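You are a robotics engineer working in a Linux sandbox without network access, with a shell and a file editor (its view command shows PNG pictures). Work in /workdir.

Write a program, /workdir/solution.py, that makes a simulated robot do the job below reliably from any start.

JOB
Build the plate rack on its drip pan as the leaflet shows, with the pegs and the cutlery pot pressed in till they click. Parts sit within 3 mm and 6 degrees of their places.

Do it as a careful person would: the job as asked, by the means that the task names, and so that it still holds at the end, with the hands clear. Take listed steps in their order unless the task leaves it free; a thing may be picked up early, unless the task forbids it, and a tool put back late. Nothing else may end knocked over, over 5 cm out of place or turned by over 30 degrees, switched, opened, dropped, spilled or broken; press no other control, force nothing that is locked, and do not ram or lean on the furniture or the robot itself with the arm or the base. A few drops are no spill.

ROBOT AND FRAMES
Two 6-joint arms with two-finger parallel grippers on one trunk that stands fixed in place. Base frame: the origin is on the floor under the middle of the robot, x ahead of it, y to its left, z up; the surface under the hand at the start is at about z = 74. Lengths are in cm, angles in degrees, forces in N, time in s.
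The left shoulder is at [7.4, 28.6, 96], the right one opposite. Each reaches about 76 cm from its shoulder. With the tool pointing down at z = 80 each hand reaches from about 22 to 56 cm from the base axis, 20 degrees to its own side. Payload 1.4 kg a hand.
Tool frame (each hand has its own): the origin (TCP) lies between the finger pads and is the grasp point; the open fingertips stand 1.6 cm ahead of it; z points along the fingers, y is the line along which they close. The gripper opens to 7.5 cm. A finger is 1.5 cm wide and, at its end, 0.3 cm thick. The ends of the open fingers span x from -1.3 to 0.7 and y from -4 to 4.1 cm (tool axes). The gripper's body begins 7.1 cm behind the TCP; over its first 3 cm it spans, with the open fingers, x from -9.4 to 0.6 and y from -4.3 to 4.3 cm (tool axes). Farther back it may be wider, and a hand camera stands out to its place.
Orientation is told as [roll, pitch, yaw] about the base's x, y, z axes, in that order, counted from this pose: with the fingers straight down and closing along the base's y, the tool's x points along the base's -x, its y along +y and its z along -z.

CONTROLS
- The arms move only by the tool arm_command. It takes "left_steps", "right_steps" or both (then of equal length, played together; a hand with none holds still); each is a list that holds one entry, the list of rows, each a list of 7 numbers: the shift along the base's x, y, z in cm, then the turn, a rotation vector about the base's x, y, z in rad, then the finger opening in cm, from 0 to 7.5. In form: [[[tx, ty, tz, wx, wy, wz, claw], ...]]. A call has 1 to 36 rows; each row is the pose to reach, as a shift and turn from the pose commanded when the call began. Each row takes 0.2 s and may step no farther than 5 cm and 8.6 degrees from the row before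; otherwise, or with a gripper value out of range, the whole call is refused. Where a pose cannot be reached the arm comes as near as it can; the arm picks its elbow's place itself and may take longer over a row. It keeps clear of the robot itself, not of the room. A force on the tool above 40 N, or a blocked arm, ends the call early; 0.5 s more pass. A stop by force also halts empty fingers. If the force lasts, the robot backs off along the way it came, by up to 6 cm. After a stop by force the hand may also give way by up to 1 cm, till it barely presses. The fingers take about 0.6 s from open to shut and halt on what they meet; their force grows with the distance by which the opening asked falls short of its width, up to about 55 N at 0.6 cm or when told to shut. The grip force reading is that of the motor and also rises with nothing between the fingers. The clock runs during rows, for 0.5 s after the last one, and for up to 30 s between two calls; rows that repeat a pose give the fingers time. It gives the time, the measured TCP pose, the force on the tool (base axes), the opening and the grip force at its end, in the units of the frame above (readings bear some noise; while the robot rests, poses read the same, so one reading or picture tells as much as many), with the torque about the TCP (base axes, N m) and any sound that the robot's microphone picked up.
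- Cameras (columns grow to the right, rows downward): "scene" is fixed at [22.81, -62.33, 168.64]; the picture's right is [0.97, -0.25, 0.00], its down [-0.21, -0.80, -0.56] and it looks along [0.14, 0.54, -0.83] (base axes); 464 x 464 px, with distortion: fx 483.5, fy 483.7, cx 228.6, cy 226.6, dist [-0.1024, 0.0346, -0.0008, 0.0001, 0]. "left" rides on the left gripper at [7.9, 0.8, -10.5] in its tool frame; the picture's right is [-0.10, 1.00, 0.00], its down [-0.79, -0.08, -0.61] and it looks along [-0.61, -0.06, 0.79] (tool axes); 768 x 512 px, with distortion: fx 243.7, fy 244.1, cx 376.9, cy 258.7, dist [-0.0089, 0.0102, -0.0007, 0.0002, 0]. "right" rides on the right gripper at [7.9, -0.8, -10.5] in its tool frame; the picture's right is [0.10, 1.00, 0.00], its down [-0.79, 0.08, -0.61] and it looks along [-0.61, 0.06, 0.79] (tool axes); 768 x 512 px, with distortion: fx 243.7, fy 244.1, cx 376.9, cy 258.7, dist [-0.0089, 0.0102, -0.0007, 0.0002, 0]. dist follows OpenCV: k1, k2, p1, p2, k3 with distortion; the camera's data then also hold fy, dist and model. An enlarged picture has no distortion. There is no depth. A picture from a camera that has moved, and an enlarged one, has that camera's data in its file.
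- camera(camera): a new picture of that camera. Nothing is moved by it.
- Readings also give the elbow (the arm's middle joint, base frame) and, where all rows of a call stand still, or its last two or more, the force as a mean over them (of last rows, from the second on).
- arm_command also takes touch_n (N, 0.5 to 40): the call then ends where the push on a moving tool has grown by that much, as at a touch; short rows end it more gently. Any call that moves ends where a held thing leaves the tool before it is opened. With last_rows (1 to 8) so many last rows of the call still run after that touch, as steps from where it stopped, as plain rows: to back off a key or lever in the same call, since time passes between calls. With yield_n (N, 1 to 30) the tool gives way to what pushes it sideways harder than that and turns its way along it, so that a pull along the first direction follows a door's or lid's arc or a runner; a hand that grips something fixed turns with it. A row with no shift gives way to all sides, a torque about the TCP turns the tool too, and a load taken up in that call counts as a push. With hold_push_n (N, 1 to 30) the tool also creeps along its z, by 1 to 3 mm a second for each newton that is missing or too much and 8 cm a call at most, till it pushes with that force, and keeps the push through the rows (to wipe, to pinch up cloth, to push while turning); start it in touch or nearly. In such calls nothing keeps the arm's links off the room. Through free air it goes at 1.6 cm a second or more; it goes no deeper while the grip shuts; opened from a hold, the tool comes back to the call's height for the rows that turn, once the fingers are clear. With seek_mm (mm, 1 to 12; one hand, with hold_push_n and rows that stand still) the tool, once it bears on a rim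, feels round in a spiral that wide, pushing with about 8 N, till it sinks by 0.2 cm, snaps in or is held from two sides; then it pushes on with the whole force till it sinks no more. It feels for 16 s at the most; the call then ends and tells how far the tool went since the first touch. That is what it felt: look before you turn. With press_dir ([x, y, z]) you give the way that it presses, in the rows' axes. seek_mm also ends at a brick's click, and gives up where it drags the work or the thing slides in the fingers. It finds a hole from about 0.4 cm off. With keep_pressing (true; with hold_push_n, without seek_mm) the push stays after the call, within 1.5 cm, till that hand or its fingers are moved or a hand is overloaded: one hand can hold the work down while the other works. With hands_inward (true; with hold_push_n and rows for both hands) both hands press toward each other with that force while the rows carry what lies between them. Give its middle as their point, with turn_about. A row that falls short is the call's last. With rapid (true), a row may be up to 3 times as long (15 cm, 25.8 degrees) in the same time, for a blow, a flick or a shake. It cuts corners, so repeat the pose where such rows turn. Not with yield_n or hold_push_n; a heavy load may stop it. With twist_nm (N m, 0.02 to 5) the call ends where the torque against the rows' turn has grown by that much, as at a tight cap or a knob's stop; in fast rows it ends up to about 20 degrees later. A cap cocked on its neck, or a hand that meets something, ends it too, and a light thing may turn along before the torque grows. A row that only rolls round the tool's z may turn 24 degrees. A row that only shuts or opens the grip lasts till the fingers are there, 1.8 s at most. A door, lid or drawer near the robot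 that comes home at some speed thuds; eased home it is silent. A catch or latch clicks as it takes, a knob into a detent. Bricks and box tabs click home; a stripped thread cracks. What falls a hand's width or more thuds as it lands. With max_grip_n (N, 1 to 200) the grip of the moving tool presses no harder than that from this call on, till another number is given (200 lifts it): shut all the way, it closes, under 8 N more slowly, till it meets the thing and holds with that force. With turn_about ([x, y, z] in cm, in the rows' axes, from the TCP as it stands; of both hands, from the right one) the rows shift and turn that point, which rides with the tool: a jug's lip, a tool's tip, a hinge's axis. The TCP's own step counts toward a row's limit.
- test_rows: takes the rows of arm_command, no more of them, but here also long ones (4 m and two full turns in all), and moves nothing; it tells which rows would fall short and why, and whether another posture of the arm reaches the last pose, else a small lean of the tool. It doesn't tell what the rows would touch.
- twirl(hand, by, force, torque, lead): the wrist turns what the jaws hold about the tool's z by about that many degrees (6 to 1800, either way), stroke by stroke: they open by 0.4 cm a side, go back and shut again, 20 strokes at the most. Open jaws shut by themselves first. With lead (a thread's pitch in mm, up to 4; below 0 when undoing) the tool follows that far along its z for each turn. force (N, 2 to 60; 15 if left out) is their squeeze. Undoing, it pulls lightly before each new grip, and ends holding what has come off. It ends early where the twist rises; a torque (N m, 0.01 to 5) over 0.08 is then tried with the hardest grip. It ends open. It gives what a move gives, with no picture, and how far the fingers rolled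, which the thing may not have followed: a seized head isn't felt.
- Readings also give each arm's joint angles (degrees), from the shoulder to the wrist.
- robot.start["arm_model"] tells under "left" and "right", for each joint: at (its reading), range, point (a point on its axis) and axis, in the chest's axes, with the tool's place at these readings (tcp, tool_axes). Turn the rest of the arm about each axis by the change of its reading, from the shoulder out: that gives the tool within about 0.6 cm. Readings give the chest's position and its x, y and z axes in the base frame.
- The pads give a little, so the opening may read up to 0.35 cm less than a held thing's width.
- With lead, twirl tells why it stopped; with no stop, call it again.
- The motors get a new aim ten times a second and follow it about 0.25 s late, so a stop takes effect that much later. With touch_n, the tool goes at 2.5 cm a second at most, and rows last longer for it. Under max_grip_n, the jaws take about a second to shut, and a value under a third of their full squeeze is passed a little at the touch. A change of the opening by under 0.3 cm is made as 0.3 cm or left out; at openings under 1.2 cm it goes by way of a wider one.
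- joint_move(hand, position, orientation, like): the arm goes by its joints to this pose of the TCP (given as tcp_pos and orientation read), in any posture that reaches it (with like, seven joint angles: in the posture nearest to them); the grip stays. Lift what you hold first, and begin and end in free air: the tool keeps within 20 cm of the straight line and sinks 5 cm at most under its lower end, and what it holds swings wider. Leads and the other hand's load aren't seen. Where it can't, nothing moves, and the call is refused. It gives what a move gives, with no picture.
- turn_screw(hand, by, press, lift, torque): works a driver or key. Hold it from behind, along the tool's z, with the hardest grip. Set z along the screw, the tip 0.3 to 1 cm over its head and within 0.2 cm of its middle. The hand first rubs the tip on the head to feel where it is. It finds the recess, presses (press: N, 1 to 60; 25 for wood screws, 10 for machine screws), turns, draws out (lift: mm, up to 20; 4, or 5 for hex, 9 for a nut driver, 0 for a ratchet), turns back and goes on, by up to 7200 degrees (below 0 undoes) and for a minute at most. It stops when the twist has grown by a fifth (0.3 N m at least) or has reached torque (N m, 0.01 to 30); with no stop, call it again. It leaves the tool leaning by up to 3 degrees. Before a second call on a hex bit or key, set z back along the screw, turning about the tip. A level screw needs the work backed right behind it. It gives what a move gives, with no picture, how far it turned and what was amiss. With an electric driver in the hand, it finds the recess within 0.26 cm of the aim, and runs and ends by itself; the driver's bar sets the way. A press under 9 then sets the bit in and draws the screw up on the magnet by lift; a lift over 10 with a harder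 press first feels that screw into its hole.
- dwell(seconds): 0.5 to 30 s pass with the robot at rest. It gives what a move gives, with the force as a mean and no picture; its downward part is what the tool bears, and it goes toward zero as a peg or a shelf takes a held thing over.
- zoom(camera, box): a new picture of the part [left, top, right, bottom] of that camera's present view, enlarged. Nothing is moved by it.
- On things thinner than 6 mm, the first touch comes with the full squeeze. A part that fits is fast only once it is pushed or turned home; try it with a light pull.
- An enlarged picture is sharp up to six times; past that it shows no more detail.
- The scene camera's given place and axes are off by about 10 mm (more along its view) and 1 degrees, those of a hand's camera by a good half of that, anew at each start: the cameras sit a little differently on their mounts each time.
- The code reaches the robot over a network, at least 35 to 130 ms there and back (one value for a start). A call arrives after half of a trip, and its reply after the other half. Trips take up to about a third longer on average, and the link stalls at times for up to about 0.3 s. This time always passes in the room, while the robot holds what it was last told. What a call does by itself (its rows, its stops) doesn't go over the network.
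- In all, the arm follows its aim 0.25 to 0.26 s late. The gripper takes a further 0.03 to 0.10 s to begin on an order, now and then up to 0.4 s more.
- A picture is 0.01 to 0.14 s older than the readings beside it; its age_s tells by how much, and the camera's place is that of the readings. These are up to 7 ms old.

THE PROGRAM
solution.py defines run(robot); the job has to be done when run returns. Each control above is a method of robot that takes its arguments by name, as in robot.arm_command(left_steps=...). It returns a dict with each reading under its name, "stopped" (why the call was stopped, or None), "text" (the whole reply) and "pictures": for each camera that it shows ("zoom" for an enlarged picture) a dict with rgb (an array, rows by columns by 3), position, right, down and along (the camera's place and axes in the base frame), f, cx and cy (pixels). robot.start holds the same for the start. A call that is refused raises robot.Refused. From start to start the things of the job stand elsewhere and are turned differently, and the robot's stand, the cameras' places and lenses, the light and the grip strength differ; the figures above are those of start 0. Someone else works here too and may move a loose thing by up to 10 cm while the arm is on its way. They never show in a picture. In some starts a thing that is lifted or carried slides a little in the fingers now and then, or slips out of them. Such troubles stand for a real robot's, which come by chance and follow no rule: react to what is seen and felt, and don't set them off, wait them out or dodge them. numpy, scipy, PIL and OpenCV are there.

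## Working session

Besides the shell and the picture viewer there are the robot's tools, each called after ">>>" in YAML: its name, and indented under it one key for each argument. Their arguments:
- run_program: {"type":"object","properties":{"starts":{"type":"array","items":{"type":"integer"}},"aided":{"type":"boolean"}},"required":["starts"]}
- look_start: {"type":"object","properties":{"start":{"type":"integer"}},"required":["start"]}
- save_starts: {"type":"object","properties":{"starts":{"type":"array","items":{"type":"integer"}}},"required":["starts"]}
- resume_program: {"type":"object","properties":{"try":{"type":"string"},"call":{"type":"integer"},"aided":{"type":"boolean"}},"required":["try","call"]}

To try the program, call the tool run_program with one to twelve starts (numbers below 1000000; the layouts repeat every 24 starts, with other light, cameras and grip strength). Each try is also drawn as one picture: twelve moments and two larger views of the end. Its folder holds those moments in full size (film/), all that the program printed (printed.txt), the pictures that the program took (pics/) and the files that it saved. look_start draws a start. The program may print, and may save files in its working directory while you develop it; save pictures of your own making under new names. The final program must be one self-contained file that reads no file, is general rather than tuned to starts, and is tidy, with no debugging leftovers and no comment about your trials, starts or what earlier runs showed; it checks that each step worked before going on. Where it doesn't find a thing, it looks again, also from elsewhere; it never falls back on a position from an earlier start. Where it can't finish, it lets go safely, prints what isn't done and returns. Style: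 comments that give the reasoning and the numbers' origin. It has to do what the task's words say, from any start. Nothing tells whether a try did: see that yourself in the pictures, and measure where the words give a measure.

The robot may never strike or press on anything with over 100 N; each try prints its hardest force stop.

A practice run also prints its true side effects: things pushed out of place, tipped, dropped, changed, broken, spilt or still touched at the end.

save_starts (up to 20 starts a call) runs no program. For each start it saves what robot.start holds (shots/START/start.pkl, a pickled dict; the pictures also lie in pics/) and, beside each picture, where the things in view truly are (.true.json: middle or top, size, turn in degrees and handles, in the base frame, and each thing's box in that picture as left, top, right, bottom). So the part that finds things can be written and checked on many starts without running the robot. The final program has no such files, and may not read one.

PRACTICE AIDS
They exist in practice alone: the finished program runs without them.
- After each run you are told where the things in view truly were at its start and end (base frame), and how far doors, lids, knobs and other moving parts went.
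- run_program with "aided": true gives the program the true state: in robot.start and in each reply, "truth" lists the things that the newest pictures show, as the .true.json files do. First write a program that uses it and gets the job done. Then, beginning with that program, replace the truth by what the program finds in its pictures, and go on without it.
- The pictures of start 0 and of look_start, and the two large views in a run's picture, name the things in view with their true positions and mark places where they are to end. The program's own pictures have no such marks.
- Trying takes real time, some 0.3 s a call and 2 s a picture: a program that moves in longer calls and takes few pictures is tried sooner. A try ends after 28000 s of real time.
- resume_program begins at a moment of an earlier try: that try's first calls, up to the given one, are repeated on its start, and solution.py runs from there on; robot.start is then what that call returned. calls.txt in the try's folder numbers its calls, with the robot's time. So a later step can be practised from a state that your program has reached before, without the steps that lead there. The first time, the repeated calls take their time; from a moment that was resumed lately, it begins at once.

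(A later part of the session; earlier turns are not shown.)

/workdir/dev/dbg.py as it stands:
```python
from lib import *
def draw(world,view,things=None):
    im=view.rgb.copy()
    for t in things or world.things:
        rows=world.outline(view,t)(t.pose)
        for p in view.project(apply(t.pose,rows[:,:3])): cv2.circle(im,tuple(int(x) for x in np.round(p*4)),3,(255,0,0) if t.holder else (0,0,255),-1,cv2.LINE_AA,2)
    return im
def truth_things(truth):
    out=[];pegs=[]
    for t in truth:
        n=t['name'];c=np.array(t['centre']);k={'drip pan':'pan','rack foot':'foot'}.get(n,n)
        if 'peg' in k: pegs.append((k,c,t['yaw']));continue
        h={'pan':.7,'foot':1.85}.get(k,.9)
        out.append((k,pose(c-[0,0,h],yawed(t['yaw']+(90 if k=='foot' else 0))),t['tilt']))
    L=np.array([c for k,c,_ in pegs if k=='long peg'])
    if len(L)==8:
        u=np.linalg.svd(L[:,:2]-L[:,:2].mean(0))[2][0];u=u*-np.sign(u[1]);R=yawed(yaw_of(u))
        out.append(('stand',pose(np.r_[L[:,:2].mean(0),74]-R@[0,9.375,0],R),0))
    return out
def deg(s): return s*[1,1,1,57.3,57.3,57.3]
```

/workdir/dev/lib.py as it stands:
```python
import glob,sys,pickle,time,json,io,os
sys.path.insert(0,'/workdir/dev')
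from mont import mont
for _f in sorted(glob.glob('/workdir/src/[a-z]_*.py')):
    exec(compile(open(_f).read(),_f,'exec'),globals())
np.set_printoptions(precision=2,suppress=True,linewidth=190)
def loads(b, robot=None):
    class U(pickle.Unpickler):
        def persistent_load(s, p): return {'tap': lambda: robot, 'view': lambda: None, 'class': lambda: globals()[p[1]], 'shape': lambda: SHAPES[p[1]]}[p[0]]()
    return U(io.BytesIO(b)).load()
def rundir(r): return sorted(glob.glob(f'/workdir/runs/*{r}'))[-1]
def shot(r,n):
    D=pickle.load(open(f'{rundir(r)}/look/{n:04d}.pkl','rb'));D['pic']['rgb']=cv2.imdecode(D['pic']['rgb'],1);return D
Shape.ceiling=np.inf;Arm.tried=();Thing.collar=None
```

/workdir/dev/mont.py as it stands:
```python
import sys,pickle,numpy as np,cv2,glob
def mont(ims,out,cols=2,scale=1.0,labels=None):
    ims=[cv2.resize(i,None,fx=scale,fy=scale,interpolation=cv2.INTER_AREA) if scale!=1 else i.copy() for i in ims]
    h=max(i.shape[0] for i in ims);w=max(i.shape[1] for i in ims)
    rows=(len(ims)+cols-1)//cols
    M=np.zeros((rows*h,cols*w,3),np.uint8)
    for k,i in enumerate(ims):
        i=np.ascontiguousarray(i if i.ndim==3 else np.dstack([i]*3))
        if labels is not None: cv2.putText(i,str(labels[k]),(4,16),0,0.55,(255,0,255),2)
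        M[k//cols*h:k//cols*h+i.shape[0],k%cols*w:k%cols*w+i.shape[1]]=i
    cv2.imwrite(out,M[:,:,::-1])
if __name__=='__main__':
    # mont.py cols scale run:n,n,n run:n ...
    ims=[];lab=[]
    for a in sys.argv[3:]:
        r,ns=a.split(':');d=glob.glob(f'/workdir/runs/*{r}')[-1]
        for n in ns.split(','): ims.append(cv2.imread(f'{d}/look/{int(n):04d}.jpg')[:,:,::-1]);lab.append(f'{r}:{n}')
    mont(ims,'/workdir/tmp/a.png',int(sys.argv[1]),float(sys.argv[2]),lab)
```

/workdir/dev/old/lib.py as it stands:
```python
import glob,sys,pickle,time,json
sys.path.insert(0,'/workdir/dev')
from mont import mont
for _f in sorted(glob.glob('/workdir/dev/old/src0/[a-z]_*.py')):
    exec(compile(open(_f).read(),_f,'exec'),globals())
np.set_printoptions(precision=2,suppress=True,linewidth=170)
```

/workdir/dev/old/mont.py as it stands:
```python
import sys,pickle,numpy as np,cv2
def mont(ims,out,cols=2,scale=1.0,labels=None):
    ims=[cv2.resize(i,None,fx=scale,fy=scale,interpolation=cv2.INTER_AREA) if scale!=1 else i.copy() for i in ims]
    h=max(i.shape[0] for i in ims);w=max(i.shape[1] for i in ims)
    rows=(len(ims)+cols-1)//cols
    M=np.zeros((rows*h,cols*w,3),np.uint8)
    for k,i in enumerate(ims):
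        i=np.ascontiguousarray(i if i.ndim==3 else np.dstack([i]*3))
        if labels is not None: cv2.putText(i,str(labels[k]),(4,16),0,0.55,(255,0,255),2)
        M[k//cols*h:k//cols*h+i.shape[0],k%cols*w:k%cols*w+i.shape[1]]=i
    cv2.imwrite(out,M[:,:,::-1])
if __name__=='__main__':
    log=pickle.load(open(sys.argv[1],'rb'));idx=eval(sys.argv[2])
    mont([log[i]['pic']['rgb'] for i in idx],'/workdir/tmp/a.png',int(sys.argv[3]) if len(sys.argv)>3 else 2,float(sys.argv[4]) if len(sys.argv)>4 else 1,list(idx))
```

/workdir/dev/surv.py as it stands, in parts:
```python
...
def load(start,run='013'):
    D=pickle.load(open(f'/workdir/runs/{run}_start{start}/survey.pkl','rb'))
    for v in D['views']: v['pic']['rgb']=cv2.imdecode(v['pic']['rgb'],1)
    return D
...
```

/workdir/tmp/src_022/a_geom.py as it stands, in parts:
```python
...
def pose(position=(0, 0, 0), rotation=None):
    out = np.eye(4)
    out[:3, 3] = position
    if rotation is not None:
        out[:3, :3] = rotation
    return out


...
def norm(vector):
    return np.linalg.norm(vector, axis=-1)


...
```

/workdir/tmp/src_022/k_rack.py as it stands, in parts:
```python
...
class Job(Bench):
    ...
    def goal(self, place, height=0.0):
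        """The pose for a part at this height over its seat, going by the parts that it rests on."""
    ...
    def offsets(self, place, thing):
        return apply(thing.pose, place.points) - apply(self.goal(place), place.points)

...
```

View /workdir/tmp/a.png

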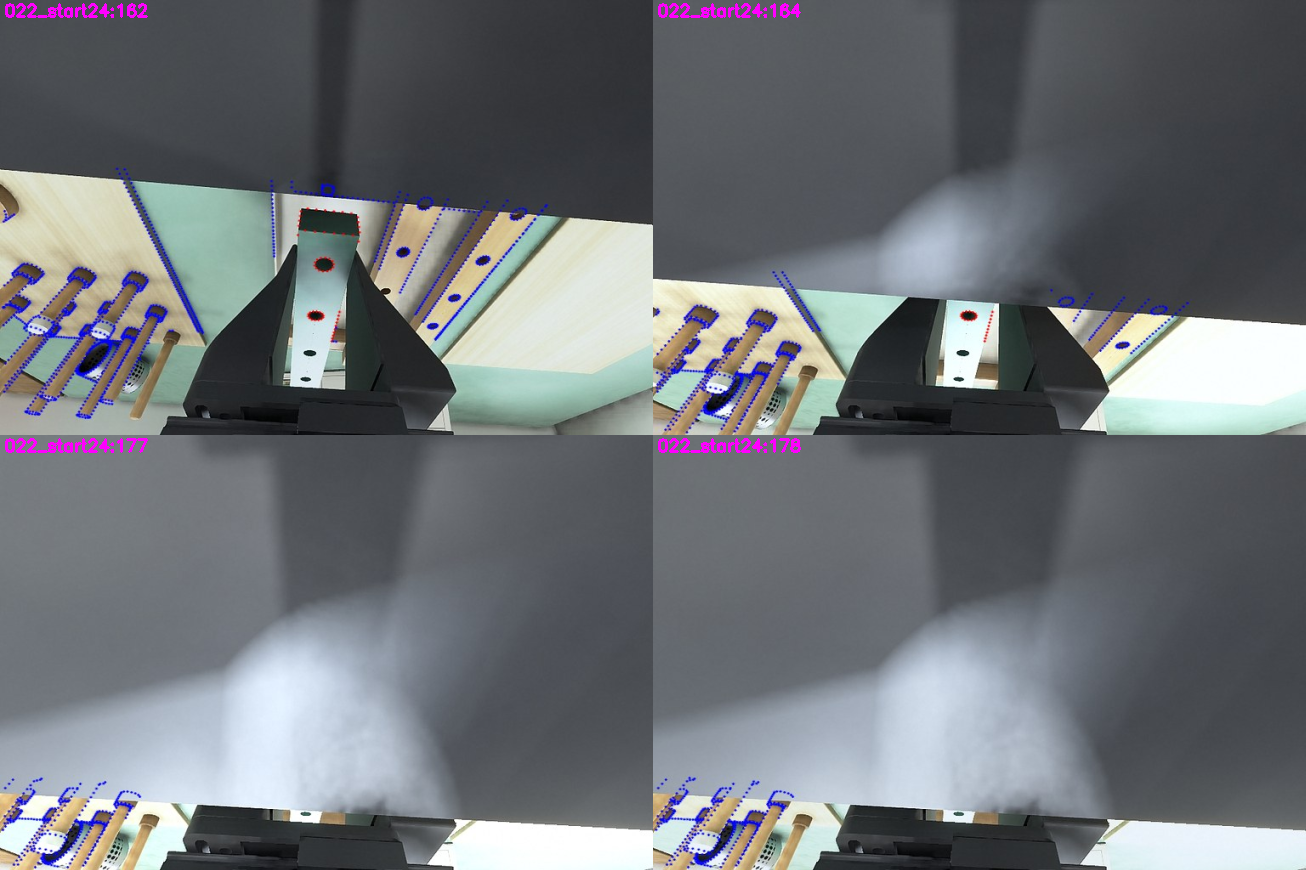

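```bash
cd /workdir; cat src/h_grasp.py src/g_plan.py src/b_kin.py
```

```text
# ---------------------------------------------------------------------------------------------
# Ways to hold the parts, and to pass them from hand to hand
# ---------------------------------------------------------------------------------------------

LIFT, BACK = 3.0, 7.0  # cm that a part rises to come free, and that the empty hand comes from along its fingers
HAND_OVER = 3.0        # what passing a part costs, in the units of the other costs


class Handling:
    """How a kind of part is held: the least and the most that the fingers span on it, how much
    wider they open, the turns about its z that leave it looking the same, and the grasps. Each
    grasp is the tool's pose in the part's frame, with a cost for carrying and one for fitting."""

    def __init__(self, widths, spare, spins, grasps):
        self.widths, self.opening = widths, min(FULL_OPEN, max(widths) + spare)
        self.spins = np.array([pose(rotation=yawed(spin)) for spin in spins])
        self.grasps, self.carrying, self.fitting = (np.array(column) for column in zip(*grasps))

    def fills(self, width):
        """Whether the fingers may be holding such a part; the pads give by up to 0.35 cm."""
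        return min(self.widths) - 0.5 < width < max(self.widths) + 0.3

    def fits(self, grasp):
        """Whether the fingers come from far enough above the part to fit it."""
        return grasp[2, 2] < -0.3


def bar_grasps(reach):
    """Across the bar, with the fingertips' lowest corner 5 mm above its underside."""
    return [(tool_pose([x, 0, 0.5 + 1.6 * math.cos(tilt) + 0.6 * abs(math.sin(tilt))], heading, lean),
             0.02 * abs(lean - 10) + 0.012 * x * x, 0.01 * abs(lean - 10) + 0.05 * abs(x))
            for heading in (0, 180) for x in np.linspace(-reach, reach, 9) for lean in (-25, -12, 0, 10, 20, 30, 40, 48)
            for tilt in [math.radians(lean)]]


def pin_grasps():
    """A foot that lies across the way of the arm, too far off for a steep hand or too near the chest, by a pin."""
    return [(tool_pose([x, 0, FOOT[2] + 0.7], heading, lean) @ pose((-0.3, 0, -1.2)),
             2.0 + 0.02 * abs(lean) + 0.2 * abs(x), 1.0 + 0.1 * abs(x))
            for x in PIN_X for heading in (60, 90, 120) for lean in (-35, -22, -10, 5, 25, 35, 45)]


def upright_grasps(heights, leans):
    """From above. At a lean of 11 degrees the softest joint, the wrist's pitch, stands right over the push."""
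    return [(tool_pose([0, 0, z], 0, lean), 0.15 * k, 0.02 * abs(lean - 15) + 0.0006 * (lean - 15) ** 2)
            for k, z in enumerate(heights) for lean in leans]


def side_grasps(heights, radius):
    """For a part that lies, with the fingertips 2.5 mm above what it lies on or higher. They don't
    serve to press it home, so the other hand has to take it over."""
    return [(pose([0, 0, z], turn([0, side * math.pi / 2, 0]))
             @ tool_pose([0, 0, max(0, 0.25 - radius + 1.6 * math.cos(tilt) + 0.6 * abs(math.sin(tilt)))], 0, lean),
             0.3 + 0.02 * abs(lean - 10), np.inf)
            for z in heights for side in (-1, 1) for lean in (-15, 0, 15, 30, 42) for tilt in [math.radians(lean)]]


ROUND = range(0, 360, 10)
LEANS = (-12, 0, 15, 25, 33, 40, 46, 52, 57, 62)
HANDLING = {
    "foot": Handling([2 * PIN_RADIUS, FOOT[1]], 1.8, (0, 180), bar_grasps(8) + pin_grasps()),
    "plain rail": Handling([RAIL[1]], 1.8, (0, 180), bar_grasps(12)),
    "green rail": Handling([RAIL[1]], 1.8, (0,), bar_grasps(12)),
    "long peg": Handling([2 * PEG_RADIUS], 1.9, ROUND, upright_grasps((7.5, 9.2), LEANS) + side_grasps((2, 5, 9), PEG_RADIUS)),
    "short peg": Handling([2 * PEG_RADIUS, 2 * CAP_RADIUS], 1.7, ROUND,
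                          upright_grasps([PEG_HEIGHT["short peg"] - CAP_HEIGHT / 2], LEANS) + side_grasps((1.2, 5.8), PEG_RADIUS)),
    "pot": Handling([2 * POT_RADIUS], 1.7, ROUND, upright_grasps((6.6, 7.6), LEANS[:7]) + side_grasps((2.2, 4, 6.5), POT_RADIUS)),
}


def backed(tools, distance):
    return tools @ pose(-distance * UP)


def strain(arm, tools, margin=1.0):
    """A cost for nearness to the joints' limits and for a bent wrist; inf where out of reach."""
    q = arm.joints_for(tools)
    slack = arm.linkage.slack(q)
    return np.where(slack > 4 * margin, 6 / np.maximum(slack, 3) + 0.3 * norm(q[..., 4:]), np.inf)


def tightness(clearance):
    return np.where(clearance > 0.2, 0.3 / np.maximum(clearance, 0.2), np.inf)


def stances(arm, room, kind, frame, grasps, margin=1.0):
    """For each grasp of a part that rests at this pose: the cost of its best spin, and that spin.
    Plans keep the full margins, so that a grasp that turns out a little off still serves."""
    how = HANDLING[kind]
    tools, hand = frame @ how.spins @ grasps[:, None], hand_balls(how.opening)
    passed = np.array([tools, raised(tools, LIFT / 2), raised(tools, LIFT), backed(tools, BACK / 2), backed(tools, BACK)])
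    # The fingers must point down and close about level.
    cost, within = np.full(tools.shape[:2], np.inf), (tools[..., 2, 2] < -0.3) & (abs(tools[..., 2, 1]) < 0.5)
    cost[within] = strain(arm, passed[:, within], margin).max(0) + 3 * abs(tools[within][:, 2, 1])
    within = np.isfinite(cost)
    if within.any():
        free = room.clearance(arm, passed[:, within].reshape(-1, 4, 4), hand).reshape(len(passed), -1).min(0)
        eyes, underside = (tools[within] @ arm.mount)[:, :3, 3], apply(frame, SHAPES[kind].balls()[::3, :3]) - [1, 0, 1]
        blind = np.mean([CHEST.hides(np.tile(point, (len(eyes), 1)), eyes) for point in underside], 0)
        cost[within] += tightness(free + 0.6 * (1 - margin)) + 6 * blind
        for tried in arm.tried:  # what failed once is shunned, within about 2 cm and 12 degrees
            off = (tools[within] - tried)[:, :3] / [0.3, 0.3, 0.3, 2]
            cost[within] += 1.5 * np.exp(-(off ** 2).sum((1, 2)))
    return cost.min(1), how.spins[cost.argmin(1)]


def meeting_poses(arm):
    """Tool poses high over the middle of the table, in which an arm can offer a part."""
    side = math.copysign(1, arm.linkage.base[1])
    tools = np.array([tool_pose([x, 4 * side, z], -side * heading, lean) @ pose(rotation=yawed(roll))
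                      for x, z in ((31, 100), (38, 102)) for heading in (20, 55, 90) for lean in (15, 40, 65, 90)
                      for roll in (-90, -45, 0, 45, 90)])
    cost = np.maximum(strain(arm, tools), strain(arm, backed(tools, BACK)))
    return tools[cost < 1.2], cost[cost < 1.2]


def takeovers(giver, taker, kind, grasp):
    """The giver holds a part by this grasp. For each meeting pose, and each grasp and spin of the
    taker: the cost of taking it over there. Also returns the meeting poses."""
    how = HANDLING[kind]
    theirs, (meetings, cost) = how.spins @ how.grasps[:, None], meeting_poses(giver)
    hand, free = hand_balls(how.opening), np.full(theirs.shape[:2], FAR)
    hand = np.r_[hand, hand_balls(min(how.widths))[hand[:, 2] > -4]]
    for mine, other in ((0, 0), (0, 2), (2, 0), (0, BACK), (BACK, 0)):
        points = riding(inv(backed(grasp, mine)) @ backed(theirs[free > 0.5], other), hand)
        free[free > 0.5] = np.minimum(free[free > 0.5], (Balls(hand).distance(points.reshape(-1, 3)).reshape(-1, len(hand)) - hand[:, 3]).min(1))
    tools = (meetings @ inv(grasp))[:, None] @ theirs[free > 0.5]
    out = np.full((len(meetings), *free.shape), np.inf)
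    out[:, free > 0.5] = (np.maximum(strain(taker, tools), strain(taker, backed(tools, BACK))) + cost[:, None]
                          + 2 * tightness(free[free > 0.5] - 0.29) + HAND_OVER)
    return out + how.carrying[:, None], meetings


# ---------------------------------------------------------------------------------------------
# Keeping clear
# ---------------------------------------------------------------------------------------------

FAR = 4.0         # cm of clearance beyond which more makes no difference
LINK = 4.0        # radius of the wrist's motors and the forearm
CRUISE = 8.0      # cm over the table: above anything that may lie there unnoticed


def link_points(linkage, tools):
    """For each tool pose, points in the wrist's motors and the forearm."""
    _, joint, axis = linkage.chain(linkage.joints(tools))
    return np.stack([joint[:, 4] + 7 * axis[:, 4], joint[:, 3], 0.8 * joint[:, 3] + 0.2 * joint[:, 2]], 1)


def arm_solid(arm, tool, opening):
    """An arm as something for the other one to keep clear of, with the pose of that solid."""
    links = apply(inv(tool), link_points(arm.linkage, tool[None])[0])
    return Balls(np.r_[hand_balls(opening), np.c_[links, [LINK] * len(links)]]), tool


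def riding(tools, balls):
    """The middles of balls that ride with the tool, for each tool pose."""
    return balls[:, :3] @ np.swapaxes(tools[..., :3, :3], -1, -2) + tools[..., None, :3, 3]


class Room:
    """A snapshot of what there is to run into: the table, and solids with their poses."""

    def __init__(self, solids):
        self.solids = [(solid, inv(frame)) for solid, frame in solids]

    def distance(self, points):
        flat = points.reshape(-1, 3)
        out = flat[:, 2] - TABLE_Z
        for solid, back in self.solids:
            local = apply(back, flat)
            near = np.flatnonzero(((local > solid.low - FAR - LINK) & (local < solid.high + FAR + LINK)).all(1))
            out[near] = np.minimum(out[near], solid.distance(local[near]))
        return out.reshape(points.shape[:-1])

    def clearance(self, arm, tools, balls):
        """For each tool pose: how near the balls or the arm's links come to anything."""
        links = self.distance(link_points(arm.linkage, tools)).min(1) - LINK
        return np.minimum(np.minimum(FAR, links), (self.distance(riding(tools, balls)) - balls[:, 3]).min(1))

    def route(self, arm, goal, balls):
        """Legs of joint readings from where the arm is to the goal: the shortest way, over a few
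        poses above and inward of both ends, that gains clearance and height as it leaves the ends."""
        def heights(tools):
            return (riding(tools, balls)[..., 2] - balls[:, 3]).min(1) - TABLE_Z

        ends = np.array([arm.tool, goal])
        vias = [ends]
        for end in [*ends, nudged(arm.tool, gap(goal, arm.tool) / 2)]:
            inward = unit((arm.linkage.base - end[:3, 3]) * [1, 1, 0])
            vias.append([pose(up * UP + back * inward) @ end for up in (2, 4, 8, 13, 19) for back in (0, 3, 7, 14)])
        vias.append([tool_pose(arm.linkage.base + yawed(way) @ [32, 0, 6], way, 25) for way in (-50, -25, 0, 25, 50)])
        tools = np.concatenate(vias)
        q, free = arm.joints_for(tools), self.clearance(arm, tools, balls)
        usable = (arm.linkage.slack(q) > 2) & (free > min(2.0, free[:2].min()) - 0.15)
        usable[:2] = True
        q, tools = q[usable], tools[usable]
        cost = cdist(tools[:, :3, 3], tools[:, :3, 3]) + 12 * cdist(q, q) + 6
        checked = {}
        while True:
            lengths, before = dijkstra(cost, indices=0, return_predecessors=True)
            hops, node = [], 1
            while node:
                hops, node = [(before[node], node)] + hops, before[node]
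            for a, b in hops:
                if (a, b) not in checked:
                    leg = np.linspace(q[a], q[b], int(cost[a, b] / 1.5))
                    along = arm.tools_at(leg)
                    away, clear = cdist(along[:, :3, 3], ends[:, :3, 3]), self.clearance(arm, along, balls)
                    lack = max((np.minimum(2.0, (free[:2] + 0.25 * away).min(1)) - clear).max(),
                               0.2 * (np.minimum(CRUISE, (heights(ends) + 0.5 * away).min(1)) - heights(along)).max())
                    checked[a, b] = leg, clear.min() > min(0.5, free[:2].min() - 0.3)
                    # A way that lacks some of the margin is a last resort, and one that touches is none.
                    if lack > 0.15 or not checked[a, b][1]:
                        cost[a, b] += 300 * lack + (0 if checked[a, b][1] else 1e5)
                        break
            else:
                if not all(checked[hop][1] for hop in hops):
                    raise Failed(f"the {arm.side} arm finds no free way")
                return [checked[hop][0] for hop in hops]


# ---------------------------------------------------------------------------------------------
# Arm kinematics
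# ---------------------------------------------------------------------------------------------

class Linkage:
    """One arm in closed form, sized from robot.start["arm_model"]. Its methods also take stacks.

    Joint vectors (rad) are alike for both arms: azimuth, shoulder, elbow, wrist pitch, wrist
    swing and roll, the last two being zero with the camera on the robot's side of the hand."""

    def __init__(self, model, chest):
        point = np.array(model["point"]) + chest
        axis = np.array(model["axis"])
        tcp, tool_z = np.array(model["tcp"]) + chest, -axis[6] * np.sign(axis[6][2])
        self.base = np.r_[point[0][:2], point[1][2]]
        self.offset = norm(point[1] - self.base)
        self.upper, self.fore = norm(point[3] - point[1]), norm(point[4] - point[3])
        wrist = point[5] + axis[5] * ((point[4] - point[5]) @ axis[5])
        self.neck = norm(wrist - point[4])
        self.length = (tcp - wrist) @ tool_z
        self.crank = norm(tcp - wrist - self.length * tool_z)
        self.kink = math.radians(model["at"][3] - angle_between(point[3] - point[1], point[4] - point[3]))
        self.limits = np.radians(np.delete(model["range"], 2, axis=0))
        self.limits[0] = np.sort(self.limits[0] * axis[0][2])
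        self.limits[2, 0] = max(self.limits[2, 0], self.kink + 0.15)  # a straight elbow is no use
        self.limits[4] -= math.pi / 2

    def chain(self, q):
        """The tool's pose, and a point on and the direction of each joint's axis."""
        q = np.moveaxis(q, -1, 0)[..., None]
        out = np.cos(q[0]) * [1, 0, 0] + np.sin(q[0]) * [0, 1, 0]
        side = np.cos(q[0]) * [0, 1, 0] - np.sin(q[0]) * [1, 0, 0]

        def along(angle):
            return out * np.sin(angle) + UP * np.cos(angle)

        shoulder = self.base + self.offset * out
        elbow = shoulder + self.upper * along(q[1])
        pitch = elbow + self.fore * along(q[1] + q[2] - self.kink)
        neck, hinge = along(q[1] + q[2] + q[3]), along(q[1] + q[2] + q[3] - math.pi / 2)
        wrist = pitch + self.neck * neck
        z = neck * np.cos(q[4]) + side * np.sin(q[4])
        unrolled = side * np.cos(q[4]) - neck * np.sin(q[4])
        x = -hinge * np.cos(q[5]) + unrolled * np.sin(q[5])
        y = unrolled * np.cos(q[5]) + hinge * np.sin(q[5])
        tool = np.tile(np.eye(4), z.shape[:-1] + (1, 1))
        tool[..., :3, :] = np.stack([x, y, z, wrist + self.length * z + self.crank * x], -1)
        return (tool, np.stack([self.base + 0 * z, shoulder, elbow, pitch, wrist, wrist], -2),
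                np.stack([UP + 0 * z, side, side, side, hinge, z], -2))

    def joints(self, tool):
        """The joint vector with the elbow up that gives this pose; the elbow is straight if none does."""
        x, y, z, tcp = np.moveaxis(tool[..., :3, :], -1, 0)
        wrist = tcp - self.length * z - self.crank * x - self.base
        out = unit(wrist * [1, 1, 0])
        neck = np.arctan2((z * out).sum(-1), z[..., 2]) % math.tau
        swing = np.arcsin(np.clip(out[..., 0] * z[..., 1] - out[..., 1] * z[..., 0], -1, 1))
        far = norm(wrist[..., :2]) - self.offset - self.neck * np.sin(neck)
        high = wrist[..., 2] - self.neck * np.cos(neck)
        bend = np.arccos(np.clip((far ** 2 + high ** 2 - self.upper ** 2 - self.fore ** 2)
                                 / (2 * self.upper * self.fore), -1, 1))
        shoulder = np.arctan2(far, high) - np.arctan2(self.fore * np.sin(bend), self.upper + self.fore * np.cos(bend))
        hinge = UP * np.sin(neck)[..., None] - out * np.cos(neck)[..., None]
        roll = np.arctan2((y * hinge).sum(-1), -(x * hinge).sum(-1))
        elbow = bend + self.kink
        return np.stack([np.arctan2(out[..., 1], out[..., 0]), shoulder, elbow, neck - shoulder - elbow, swing, roll], -1)

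    def slack(self, q):
        """Degrees to the nearest joint limit."""
        return np.degrees(np.minimum(q - self.limits[:, 0], self.limits[:, 1] - q).min(-1))

    def jacobian(self, q):
        """The tool's step for a turn of each joint."""
        tool, points, axes = self.chain(q)
        return np.c_[np.cross(axes, tool[:3, 3] - points), axes].T

    def weight_torques(self, q):
        """N m on each joint, from rough masses (kg): only their run over the postures matters."""
        tool, points, axes = self.chain(q)
        roll_axis = points[..., 5, :] + 5.5 * tool[..., :3, 2]
        loads = [(1.0, points[..., 1:3, :].mean(-2), 1), (0.5, points[..., 2, :], 1),
                 (0.7, points[..., 2:4, :].mean(-2), 2), (0.35, points[..., 3, :], 2), (0.5, points[..., 4, :], 3),
                 (0.95, roll_axis + 0.6 * tool[..., :3, 0], 5)]
        return sum((np.cross(at[..., None, :] - points, -0.0981 * mass * UP) * axes).sum(-1) * (np.arange(6) <= last)
                   for mass, at, last in loads)
```

```bash
cd /workdir; dev/lg 022_start24 425 450 | cut -c1-200; echo ======; dev/lg 022_start26 38 130 | cut -c1-200
```

```text
  [425] STOP/SOUND None ['heard: snap']
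  [425] push 13 miss [ 0.02  0.02 -0.36 -0.14 -0.05  0.68] F [-1.5 -2.4  9.1]
  [426] steer* [0.06 0.03 0.09] -> [ 0.03 -0.01  0.08] F [ 0.3 -0.4  3.3] play -0.06
  [426] push 0 miss [ 0.03 -0.01  0.08 -0.06 -0.09  0.5 ] F [ 0.3 -0.4  3.3]
   press -> True [[0.05, -0.02, 0.08]] tilt 0.1 F [ 0.3 -0.4  3.3] 
   fit -> None [[0.05, -0.02, 0.08]] tilt 0.1 F  
[428] t635 fetch long peg in hole 1 of the back rail
[428] t635 choose long peg in hole 1 of the back rail
   choose -> (right long peg [0.  0.  7.5]z[ 0.04  0.25 -0.97])  
[428] t635 pick right long peg [0.  0.  7.5]z[ 0.04  0.25 -0.97]
  [431] look r RK+70/80:0.09 pa+77/83:0.03 st+71/62:0.05 po+64/72:0.02 lo+64/39:0.08
  [433] look r st+68/61:0.05 po+52/64:0.05 lo+79/79:0.01
  [434] steer [0.05 0.01 0.23] -> [-0.04  0.02  0.06] F [0.1 0.  1.6] play -0.14
  [437] look r st+68/59:0.05 lo*+71/69:0.06
   pick -> None inhand [-0.02 -0.01  0.07  0.14 -0.23 -0.09] w 1.15 
   fetch -> long peg  
[437] t654 fit long peg in hole 1 of the back rail long peg
  [439] look r RK+81/81:0.10 pl+81/89:0.01 pl+85/82:0.02 fo+81/81:0.03 fo+88/88:0.02 pa+76/78:0.02 lo*+76/65:0.01
[439] t659 post_witness long peg in hole 1 of the back rail long peg
[439] t659 recover the left arm finds no free way
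[439] t659 fetch long peg in hole 1 of the back rail
   fetch -> long peg  
[439] t659 fit long peg in hole 1 of the back rail long peg
  [441] look r RK+82/83:0.19 pl+84/85:0.03 pl+82/81:0.01 fo+75/75:0.02 pa+86/86:0.01 lo*+77/75:0.49
[441] t662 post_witness long peg in hole 1 of the back rail long peg
[441] t662 recover the left arm finds no free way
[441] t662 fetch long peg in hole 1 of the back rail
   fetch -> long peg  
[441] t662 fit long peg in hole 1 of the back rail long peg
  [443] look r RK+79/76:0.13 gr+86/84:0.02 pl+88/88:0.03 pl+83/85:0.02 fo+81/81:0.06 fo+77/77:0.06 pa+65/68:0.04 lo*+76/67:0.34
[443] t666 post_witness long peg in hole 1 of the back rail long peg
   post_witness -> left [21.6 24.8 90.5]z[ 0.23 -0.63 -0.74] 
  [445] look l RK+67/64:0.13 gr+76/75:0.05 pl+81/78:0.02 pl+74/65:0.03 fo+56/56:0.08 pa+55/64:0.01 st-64/21:0.01 lo*+63/59:0.80
  [447] look r RK+80/79:0.06 gr+84/84:0.01 pl+86/87:0.02 pl+82/82:0.04 fo+71/71:0.02 fo+80/80:0.02 pa+74/74:0.03 lo*+74/72:0.01
  [448] look l RK+67/62:0.03 gr+75/76:0.03 pl+80/78:0.02 pl+73/65:0.02 fo+56/56:0.02 pa+55/63:0.01 st+73/40:0.03 lo*+53/48:0.08
  [449] steer [-0.05 -0.04  0.55] -> [0.08 0.14 0.05] F [ 0.4  1.8 -0.1] play -0.03
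  [450] look r RK+79/78:0.08 gr+84/84:0.01 pl+86/87:0.02 pl+81/82:0.02 fo+73/73:0.02 fo+79/79:0.02 pa+72/72:0.03 lo*+73/71:0.01
======
  [39] look r 
  [41] look r 
   survey -> ..  
  find pan True [44.9 10.2 74. ]z[0. 0. 1.] yaw 90 cpu 6
  find stand True [ 40.3 -23.2  74. ]z[0. 0. 1.] yaw -94 cpu 11
  find green rail True [37.5 63.3 74.2]z[ 0.   -0.02  1.  ] yaw -23 cpu 5
  find plain rail True [44.2 48.9 74.9]z[0.01 0.01 1.  ] yaw 172 cpu 5
  find plain rail True [43.9 41.6 74.9]z[0.01 0.01 1.  ] yaw 1 cpu 5
  find foot True [35.  36.  74.7]z[ 0.01 -0.02  1.  ] yaw 3 cpu 5
  find foot True [30.8 30.7 74.8]z[0. 0. 1.] yaw 2 cpu 5
  find pot True [25.7  3.3 76.9]z[-0.24  0.97  0.  ] yaw 96 cpu 2
[41] t48 fetch left foot
[41] t48 choose left foot
   choose -> (left foot [0.  0.  2.2]z[ 0.17  0.   -0.98])  
[41] t48 pick left foot [0.  0.  2.2]z[ 0.17  0.   -0.98]
  [43] look l pa+62/74:0.14 st+75/56:0.06 gr+79/81:0.11 pl+82/82:0.09 pl+69/62:0.04 fo+62/49:0.09 fo+58/59:0.04 po+75/91:0.10
  [45] look l pa+63/74:0.11 gr+81/79:0.02 pl+83/87:0.02 pl+76/70:0.01 fo+68/65:0.05 fo+63/65:0.10
  [48] look l pa+57/71:0.16 st+82/82:0.02 gr+80/78:0.09 pl+82/83:0.03 pl+79/77:0.05 fo+64/60:0.03 fo*+65/67:0.04
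   pick -> None inhand [-0.05  0.01 -0.03  0.5   0.08  0.27] w 2.3 
   fetch -> foot  
[48] t86 fit left foot foot
  [50] look l pa+73/81:0.16 st+83/83:0.04 pl+82/80:0.13 pl+78/73:0.03 fo+68/63:0.06 fo*+68/66:0.04
  [52] look l pa+69/76:0.10 pl+83/89:0.05 pl+81/77:0.02 fo+71/57:0.08 fo*+68/65:0.01
  [53] steer [-0.06  0.02  0.24] -> [-0.1   0.02  0.05] F [-2.8  1.5  0.3] play 0.05
  [54] look l pa+67/75:0.04 pl+83/89:0.01 pl+83/75:0.01 fo+73/73:0.04 fo*+68/64:0.01
  [55] steer [-0.12  0.01  0.03] -> [ 0.02 -0.01 -0.02] F [-3.6 -0.3 -0.1] play -0.08
  [56] look l pa+67/76:0.02 pl+83/89:0.01 pl+81/74:0.01 fo+73/73:0.03 fo*+69/68:0.01
   line_up -> None [[-0.0, -0.0, 1.03], [-0.0, 0.01, 0.95]] tilt 0.3 F [-3.6 -0.3 -0.1] 
  [57] steer* [ 0.01 -0.    0.94] -> [ 0.25 -0.03  0.3 ] F [-2.7 -0.4  3.9] play 0.06
  [58] steer* [ 0.25 -0.03  0.63] -> [ 0.2  -0.02  0.5 ] F [-0.9  0.8 10.7] play 0.02
  [59] look l pa+63/75:0.14 pl+80/80:0.06 pl+84/78:0.01 fo+75/75:0.03 fo*+67/62:0.01
   lower -> False [[0.27, -0.06, 0.2], [0.27, -0.07, 0.49]] tilt 1.1 F [-0.9  0.8 10.7] 
  [60] steer [ 0.    0.   -0.81] -> [-0.08  0.01 -0.25] F [-0.3  0.6 -1.2] play -0.09
   back_off -> None [[0.2, -0.04, 0.75], [0.19, -0.06, 1.1]] tilt 1.3 F [-0.3  0.6 -1.2] 
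  [61] look l pa+67/76:0.17 pl+81/81:0.13 pl+82/75:0.04 fo+75/75:0.04 fo*+68/63:0.03
  [62] steer [ 0.07 -0.01 -0.25] -> [0.11 0.07 0.05] F [ 1.8 -0.6 -1.4] play -0.14
  [63] look l pa+64/75:0.02 pl+82/88:0.06 pl+81/72:0.02 fo+70/70:0.05 fo*+70/67:0.00
  [64] steer [0.12 0.1  0.06] -> [0.09 0.06 0.09] F [-1.4  0.8  0.3] play 0.14
  [65] look l pa+66/76:0.03 pl+84/89:0.04 pl+83/76:0.02 fo+70/70:0.02 fo*+71/67:0.00
  [66] steer [0.08 0.06 0.13] -> [0.04 0.02 0.07] F [-2.7  0.4  0. ] play 0.13
  [67] look l pa+69/76:0.02 pl+83/83:0.01 pl+82/74:0.01 fo+67/67:0.03 fo*+70/67:0.00
   line_up -> None [[0.03, -0.0, 1.05], [0.03, 0.03, 1.1]] tilt 0.2 F [-2.7  0.4  0. ] 
  [68] steer* [0.03 0.01 1.02] -> [ 0.   -0.    0.13] F [-0.2  0.3  0.8] play 0.02
  [69] steer* [ 0.   -0.    0.46] -> [-0.    0.03  0.29] F [-1.9 -0.5  6.4] play 0.02
  [70] steer* [-0.    0.03  0.62] -> [-0.03  0.03  0.55] F [ 1.6 -0.3 13.3] play 0.12
  [71] look l pa+63/73:0.14 pl+80/80:0.02 pl+85/79:0.01 fo+78/78:0.02 fo*+67/62:0.01
   lower -> True [[0.02, -0.02, 0.1], [0.02, 0.01, 0.03]] tilt 0.3 F [ 1.6 -0.3 13.3] 
  [72] steer* [0. 0. 0.] -> [ 0.04 -0.02  0.11] F [-0.9  0.5  2.5] play 0.02
  [75] look l pa+64/77:0.13 st+80/80:0.05 pl+80/79:0.04 pl+79/73:0.03 fo+69/69:0.02 fo+67/52:0.29
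[75] t110 recover the left foot is not seated
[76] t113 fetch left foot
[76] t113 choose left foot
   choose -> (left foot [-4.   0.   2.2]z[ 0.17  0.   -0.98])  
[76] t113 pick left foot [-4.   0.   2.2]z[ 0.17  0.   -0.98]
  [78] look l pa+64/74:0.11 st+73/61:0.08 pl+82/85:0.07 pl+80/76:0.01 fo+68/64:0.02 fo+70/64:0.04
  [80] look l pa+65/73:0.08 st+80/80:0.04 pl+79/78:0.06 pl+85/83:0.01 fo+71/65:0.02 fo+68/58:0.09
  [81] steer [ 0.02 -0.26  0.39] -> [ 0.02 -0.1   0.16] F [ 0.  -0.4  0.9] play -0.14
  [82] steer [ 0.02 -0.1   0.16] -> [-0.16 -0.04 -0.1 ] F [1.  0.6 0.2] play -0.14
  [85] look l pa+67/75:0.08 st+84/84:0.04 pl+82/86:0.09 pl+81/82:0.02 fo+63/60:0.02 fo*+69/67:0.13
   pick -> None inhand [-0.23 -0.02 -0.02 -0.36  0.61  0.04] w 2.3 
   fetch -> foot  
[85] t122 fit left foot foot
  [87] look l pa+71/79:0.07 st+80/68:0.03 pl+79/82:0.03 pl+76/73:0.02 fo+58/64:0.02 fo*+70/69:0.04
  [89] look l pa+64/73:0.07 st+83/83:0.05 pl+79/82:0.02 pl+76/74:0.01 fo+74/68:0.03 fo*+69/67:0.02
  [90] steer [-0.    0.26  0.44] -> [-0.05  0.09  0.08] F [-2.2  0.5 -0.8] play 0.14
  [91] look l pa+63/72:0.04 st+83/83:0.05 pl+76/78:0.03 pl+77/79:0.02 fo+73/65:0.02 fo*+71/68:0.01
  [92] steer [-0.06  0.07  0.09] -> [ 0.02 -0.   -0.02] F [0.9 0.9 0.6] play 0.02
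  [93] look l pa+65/72:0.04 st+80/80:0.03 pl+82/79:0.02 pl+81/82:0.01 fo+74/67:0.01 fo*+72/68:0.01
   line_up -> None [[0.04, 0.03, 0.96], [0.04, 0.01, 0.99]] tilt 0.1 F [0.9 0.9 0.6] 
  [94] steer* [0.03 0.02 0.92] -> [ 0.35 -0.07  0.2 ] F [-3.9  1.   5. ] play 0.14
  [95] steer* [ 0.35 -0.07  0.53] -> [ 0.31 -0.07  0.43] F [-2.9  0.7 12.3] play -0.07
  [96] look l pa+63/71:0.15 st+81/81:0.04 pl+80/78:0.01 pl+80/79:0.02 fo+73/64:0.04 fo*+68/67:0.02
   lower -> False [[0.41, -0.04, 0.18], [0.41, -0.1, 0.52]] tilt 1.2 F [-2.9  0.7 12.3] 
  [97] steer [ 0.    0.   -0.83] -> [-0.01 -0.03 -0.31] F [ 0.3 -0.2 -2.3] play 0.14
   back_off -> None [[0.39, -0.06, 0.71], [0.38, -0.12, 1.0]] tilt 1.0 F [ 0.3 -0.2 -2.3] 
  [98] look l pa+63/71:0.21 st+82/82:0.05 pl+75/79:0.13 pl+86/82:0.02 fo+72/63:0.04 fo*+70/66:0.04
  [99] steer [ 0.24 -0.07 -0.4 ] -> [ 0.14 -0.04  0.07] F [-1.4 -0.1 -1.7] play -0.14
  [100] look l pa+67/73:0.05 st+81/81:0.02 pl+81/80:0.02 pl+83/81:0.01 fo+74/66:0.01 fo*+71/68:0.02
  [101] steer [ 0.15 -0.02  0.11] -> [-0.07  0.03 -0.06] F [-1.7 -0.1 -1.6] play 0.08
  [102] look l pa+66/74:0.05 st+80/80:0.02 pl+77/78:0.02 pl+79/79:0.01 fo+75/68:0.01 fo*+72/69:0.01
   line_up -> None [[-0.06, 0.02, 0.96], [-0.06, 0.06, 1.0]] tilt 0.2 F [-1.7 -0.1 -1.6] 
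  [103] steer* [-0.06  0.03  0.92] -> [-0.    0.02  0.27] F [-0.4 -0.1  0. ] play 0.06
  [104] steer* [-0.    0.02  0.6 ] -> [-0.    0.01  0.39] F [0.1 0.8 2.6] play 0.14
  [105] steer* [-0.    0.01  0.72] -> [-0.02  0.04  0.61] F [-2.6  1.  11.4] play 0.07
  [106] look l pa+63/72:0.12 st+80/80:0.04 pl+73/76:0.05 pl+81/80:0.02 fo+72/64:0.03 fo*+71/68:0.06
   lower -> True [[-0.03, 0.02, 0.14], [-0.03, 0.03, 0.09]] tilt 0.2 F [-2.6  1.  11.4] 
  [107] steer* [0. 0. 0.] -> [ 0.08 -0.04  0.08] F [-2.3  0.6  1.3] play 0.05
  [110] look l pa+60/72:0.10 st+72/56:0.08 pl+77/83:0.01 pl+73/67:0.02 fo+59/62:0.03 fo+63/60:0.09
[110] t144 recover the left foot is not seated
[111] t146 fetch left foot
[111] t146 choose left foot
   choose -> (left foot [ 4.  -0.   2.2]z[ 0.17 -0.   -0.98])  
[111] t146 pick left foot [ 4.  -0.   2.2]z[ 0.17 -0.   -0.98]
  [113] look l pa+69/78:0.14 pl+79/66:0.05 pl+82/77:0.04 fo+67/68:0.02 fo+74/63:0.11
  [114] steer [-0.26 -0.27  0.33] -> [-0.04 -0.14  0.13] F [-2.3  1.1  0.9] play -0.14
  [116] look l pa+69/78:0.02 pl+79/66:0.05 fo+71/59:0.09
  [117] steer [0.18 0.09 0.15] -> [ 0.18 -0.04 -0.12] F [-3.8 -0.1  1.2] play 0.14
  [118] steer [ 0.18 -0.04 -0.12] -> [ 0.01  0.02 -0.15] F [ 1.5  0.4 -0.7] play 0.11
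  [121] look l pa+77/81:0.10 pl+83/73:0.06 fo+80/80:0.04 fo*+72/61:0.08
   pick -> None inhand [-0.13 -0.02 -0.17 -0.03 -0.04 -0.22] w 2.33 
   fetch -> foot  
[121] t156 fit left foot foot
  [123] look l pa+74/80:0.06 pl+79/69:0.05 pl+80/70:0.04 fo+66/69:0.02 fo*+74/64:0.01
  [125] look l pa+77/80:0.05 pl+80/60:0.03 fo*+73/64:0.00
  [126] steer [0.08 0.04 0.59] -> [ 0.02 -0.01  0.14] F [ 0.  -0.6  0.7] play -0.14
  [127] look l pa+78/81:0.08 pl+81/64:0.03 fo*+74/66:0.00
  [128] steer [0.04 0.05 0.16] -> [0.   0.07 0.02] F [ 0.3 -0.7  0.2] play -0.14
  [129] look l pa+76/80:0.03 pl+81/63:0.02 fo*+74/66:0.00
   line_up -> None [[-0.01, 0.1, 1.03], [-0.02, 0.08, 1.03]] tilt 0.2 F [ 0.3 -0.7  0.2] 
  [130] steer* [-0.01  0.08  0.98] -> [-0.08  0.08  0.06] F [-1.3 -0.1  3.2] play 0.10
```

```bash
cd /workdir; cat > tmp/t6.py <<'EOF'
exec(open('/workdir/dev/lib.py').read())
r=sys.argv[1]
for n in map(int,sys.argv[2].split(',')):
    D=shot(r,n); j=loads(D['post'])
    pl=next(p for p in j.places if not p.thing)
    ths=[t for t in j.world.things if t.kind==pl.kind and t not in j.pan.riders]
    t=min(ths,key=lambda t:norm(t.pose[:3,3]-j.goal(pl)[:3,3]))
    print(n,pl.name,'est off',j.offsets(pl,t).round(2).tolist(),'est',t.pose[:3,3],'pan',j.pan.frame[:3,3],'rel',t.pose[:3,3]-j.pan.frame[:3,3])
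    T=D['truth']; T=T if isinstance(T,list) else sum(T.values(),[])
    pan=[x for x in T if 'pan' in x['name']]
    for x in T:
        if pl.kind.split()[-1] in x['name'] and norm(np.array(x['middle'])[:2]-t.pose[:2,3])<3: print('   true',x['middle'],x.get('turn'),x.get('size'),'rel',np.array(x['middle'])-pan[0]['middle'] if pan else '')
EOF
python tmp/t6.py 022_start26 56,59,67,71,75,78,93,96,102,106,110,113 2>&1 | tail -30; python dev/mont.py 2 0.85 022_start26:56,71,75,110
```

```text
56 left foot est off [[-0.0, -0.0, 1.03], [-0.0, 0.01, 0.95]] est [45.18 22.05 75.44] pan [45.07 10.05 74.05] rel [ 0.11 12.    1.39]
Traceback (most recent call last):
  File "/workdir/tmp/t6.py", line 12, in <module>
    if pl.kind.split()[-1] in x['name'] and norm(np.array(x['middle'])[:2]-t.pose[:2,3])<3: print('   true',x['middle'],x.get('turn'),x.get('size'),'rel',np.array(x['middle'])-pan[0]['middle'] if pan else '')
                                                          ~^^^^^^^^^^
KeyError: 'middle'
```

View /workdir/tmp/a.png

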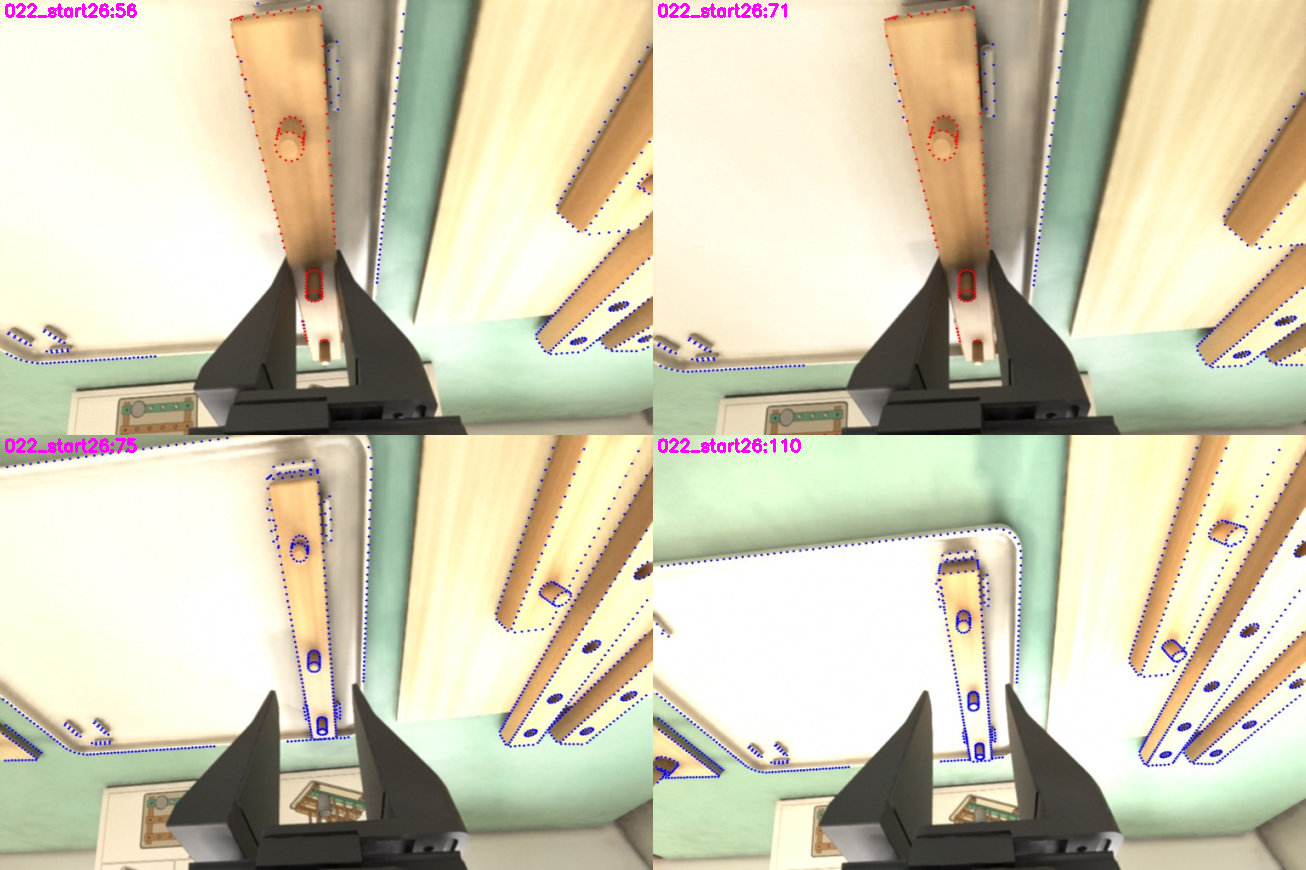

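```bash
cd /workdir; sed -n 1,40p dev/pegerr.py; python - <<'EOF'
import pickle
D=pickle.load(open('/workdir/runs/022_start26/look/0075.pkl','rb'));print(D['truth'])
EOF
```

```text
import sys;sys.path.insert(0,'/workdir/dev')
from dbg import *
r=sys.argv[1];a,b=map(int,sys.argv[2:4])
for f in sorted(glob.glob(rundir(r)+'/look/*.pkl')):
    n=int(f[-8:-4])
    if not a<=n<=b: continue
    D=pickle.load(open(f,'rb'));job=loads(D['post']);T=D['truth']
    held=[t for t in job.world.things if t.holder and 'peg' in t.kind]
    if not held: continue
    p=held[0];H=PEG_HEIGHT[p.kind];c=apply(p.pose,(0,0,(H-TENON)/2))
    place=next(q for q in job.places if not q.thing);g=job.goal(place);rail=place.bases[0].thing
    tp=[t for t in T if t['name']==p.kind];tr=[t for t in T if t['name']==rail.kind]
    if not tp or not tr: continue
    tp=min(tp,key=lambda t:norm(t['centre']-c));tr=min(tr,key=lambda t:norm(t['centre']-rail.frame[:3,3]))
    yaw=tr['yaw']+(180 if abs(wrap(tr['yaw']-yaw_of(rail.frame[:,0])))>90 else 0)
    lt=(np.array(tp['centre'])-tr['centre'])@yawed(yaw)+[0,0,.89];le=apply(inv(rail.frame),c);h=apply(inv(rail.frame),g[:3,3])
    view=unit((p.pose[:3,3]-p.holder.eye[:3,3])*[1,1,0])@rail.frame[:3,:3];V=np.array([view,np.cross(UP,view),UP])
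    print(n,'true',V@(lt-h),'tilt',tp['tilt'],'| est',V@(le-h),'axis',np.degrees(V@rail.frame[:3,:3].T@p.pose[:3,2])[:2],'| err',V@(le-lt),'load',round(norm(p.holder.load),1),'inhand',inv(p.frame)[:3,3],round(math.degrees(math.acos(-inv(p.frame)[2,2])),1))
[{'name': 'drip pan', 'centre': [45.2, 10.6, 74.7], 'size': [31.6, 22.2, 1.4], 'yaw': -90.0, 'tilt': 0, 'foot_top_z': [74.0, 75.4]}, {'name': 'rack foot', 'centre': [45.3, 22.6, 76.2], 'size': [2.4, 19.0, 3.7], 'yaw': 90.0, 'tilt': 0, 'foot_top_z': [74.4, 78.1]}, {'name': 'rack foot', 'centre': [35.1, 36.4, 76.6], 'size': [2.4, 19.0, 3.7], 'yaw': -87.0, 'tilt': 0, 'foot_top_z': [74.8, 78.5]}, {'name': 'plain rail', 'centre': [44.0, 42.1, 75.7], 'size': [28.0, 2.8, 1.8], 'yaw': 1.0, 'tilt': 0, 'foot_top_z': [74.8, 76.6]}, {'name': 'plain rail', 'centre': [44.4, 49.5, 75.7], 'size': [28.0, 2.8, 1.8], 'yaw': 172.0, 'tilt': 0, 'foot_top_z': [74.8, 76.6]}, {'name': 'green rail', 'centre': [37.6, 63.9, 74.9], 'size': [28.0, 2.8, 1.8], 'yaw': -23.0, 'tilt': 0, 'foot_top_z': [74.0, 75.8]}, {'name': 'long peg', 'centre': [53.7, -14.8, 80.7], 'size': [1.3, 1.3, 11.7], 'yaw': -94.0, 'tilt': 0, 'foot_top_z': [74.9, 86.6]}, {'name': 'long peg', 'centre': [53.3, -20.8, 80.7], 'size': [1.3, 1.3, 11.7], 'yaw': -94.0, 'tilt': 0, 'foot_top_z': [74.9, 86.6]}, {'name': 'long peg', 'centre': [52.9, -26.8, 80.7], 'size': [1.3, 1.3, 11.7], 'yaw': -94.0, 'tilt': 0, 'foot_top_z': [74.9, 86.6]}, {'name': 'long peg', 'centre': [52.4, -32.8, 80.7], 'size': [1.3, 1.3, 11.7], 'yaw': -94.0, 'tilt': 0, 'foot_top_z': [74.9, 86.6]}, {'name': 'long peg', 'centre': [47.5, -14.4, 80.7], 'size': [1.3, 1.3, 11.7], 'yaw': -94.0, 'tilt': 0, 'foot_top_z': [74.9, 86.6]}, {'name': 'long peg', 'centre': [47.1, -20.4, 80.7], 'size': [1.3, 1.3, 11.7], 'yaw': -94.0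, 'tilt': 0, 'foot_top_z': [74.9, 86.6]}, {'name': 'long peg', 'centre': [46.7, -26.4, 80.7], 'size': [1.3, 1.3, 11.7], 'yaw': -94.0, 'tilt': 0, 'foot_top_z': [74.9, 86.6]}, {'name': 'long peg', 'centre': [46.2, -32.4, 80.7], 'size': [1.3, 1.3, 11.7], 'yaw': -94.0, 'tilt': 0, 'foot_top_z': [74.9, 86.6]}, {'name': 'short peg', 'centre': [41.2, -14.0, 78.7], 'size': [1.7, 1.7, 7.6], 'yaw': -94.0, 'tilt': 0, 'foot_top_z': [74.9, 82.5]}, {'name': 'short peg', 'centre': [40.8, -19.9, 78.7], 'size': [1.7, 1.7, 7.6], 'yaw': -94.0, 'tilt': 0, 'foot_top_z': [74.9, 82.5]}]
```

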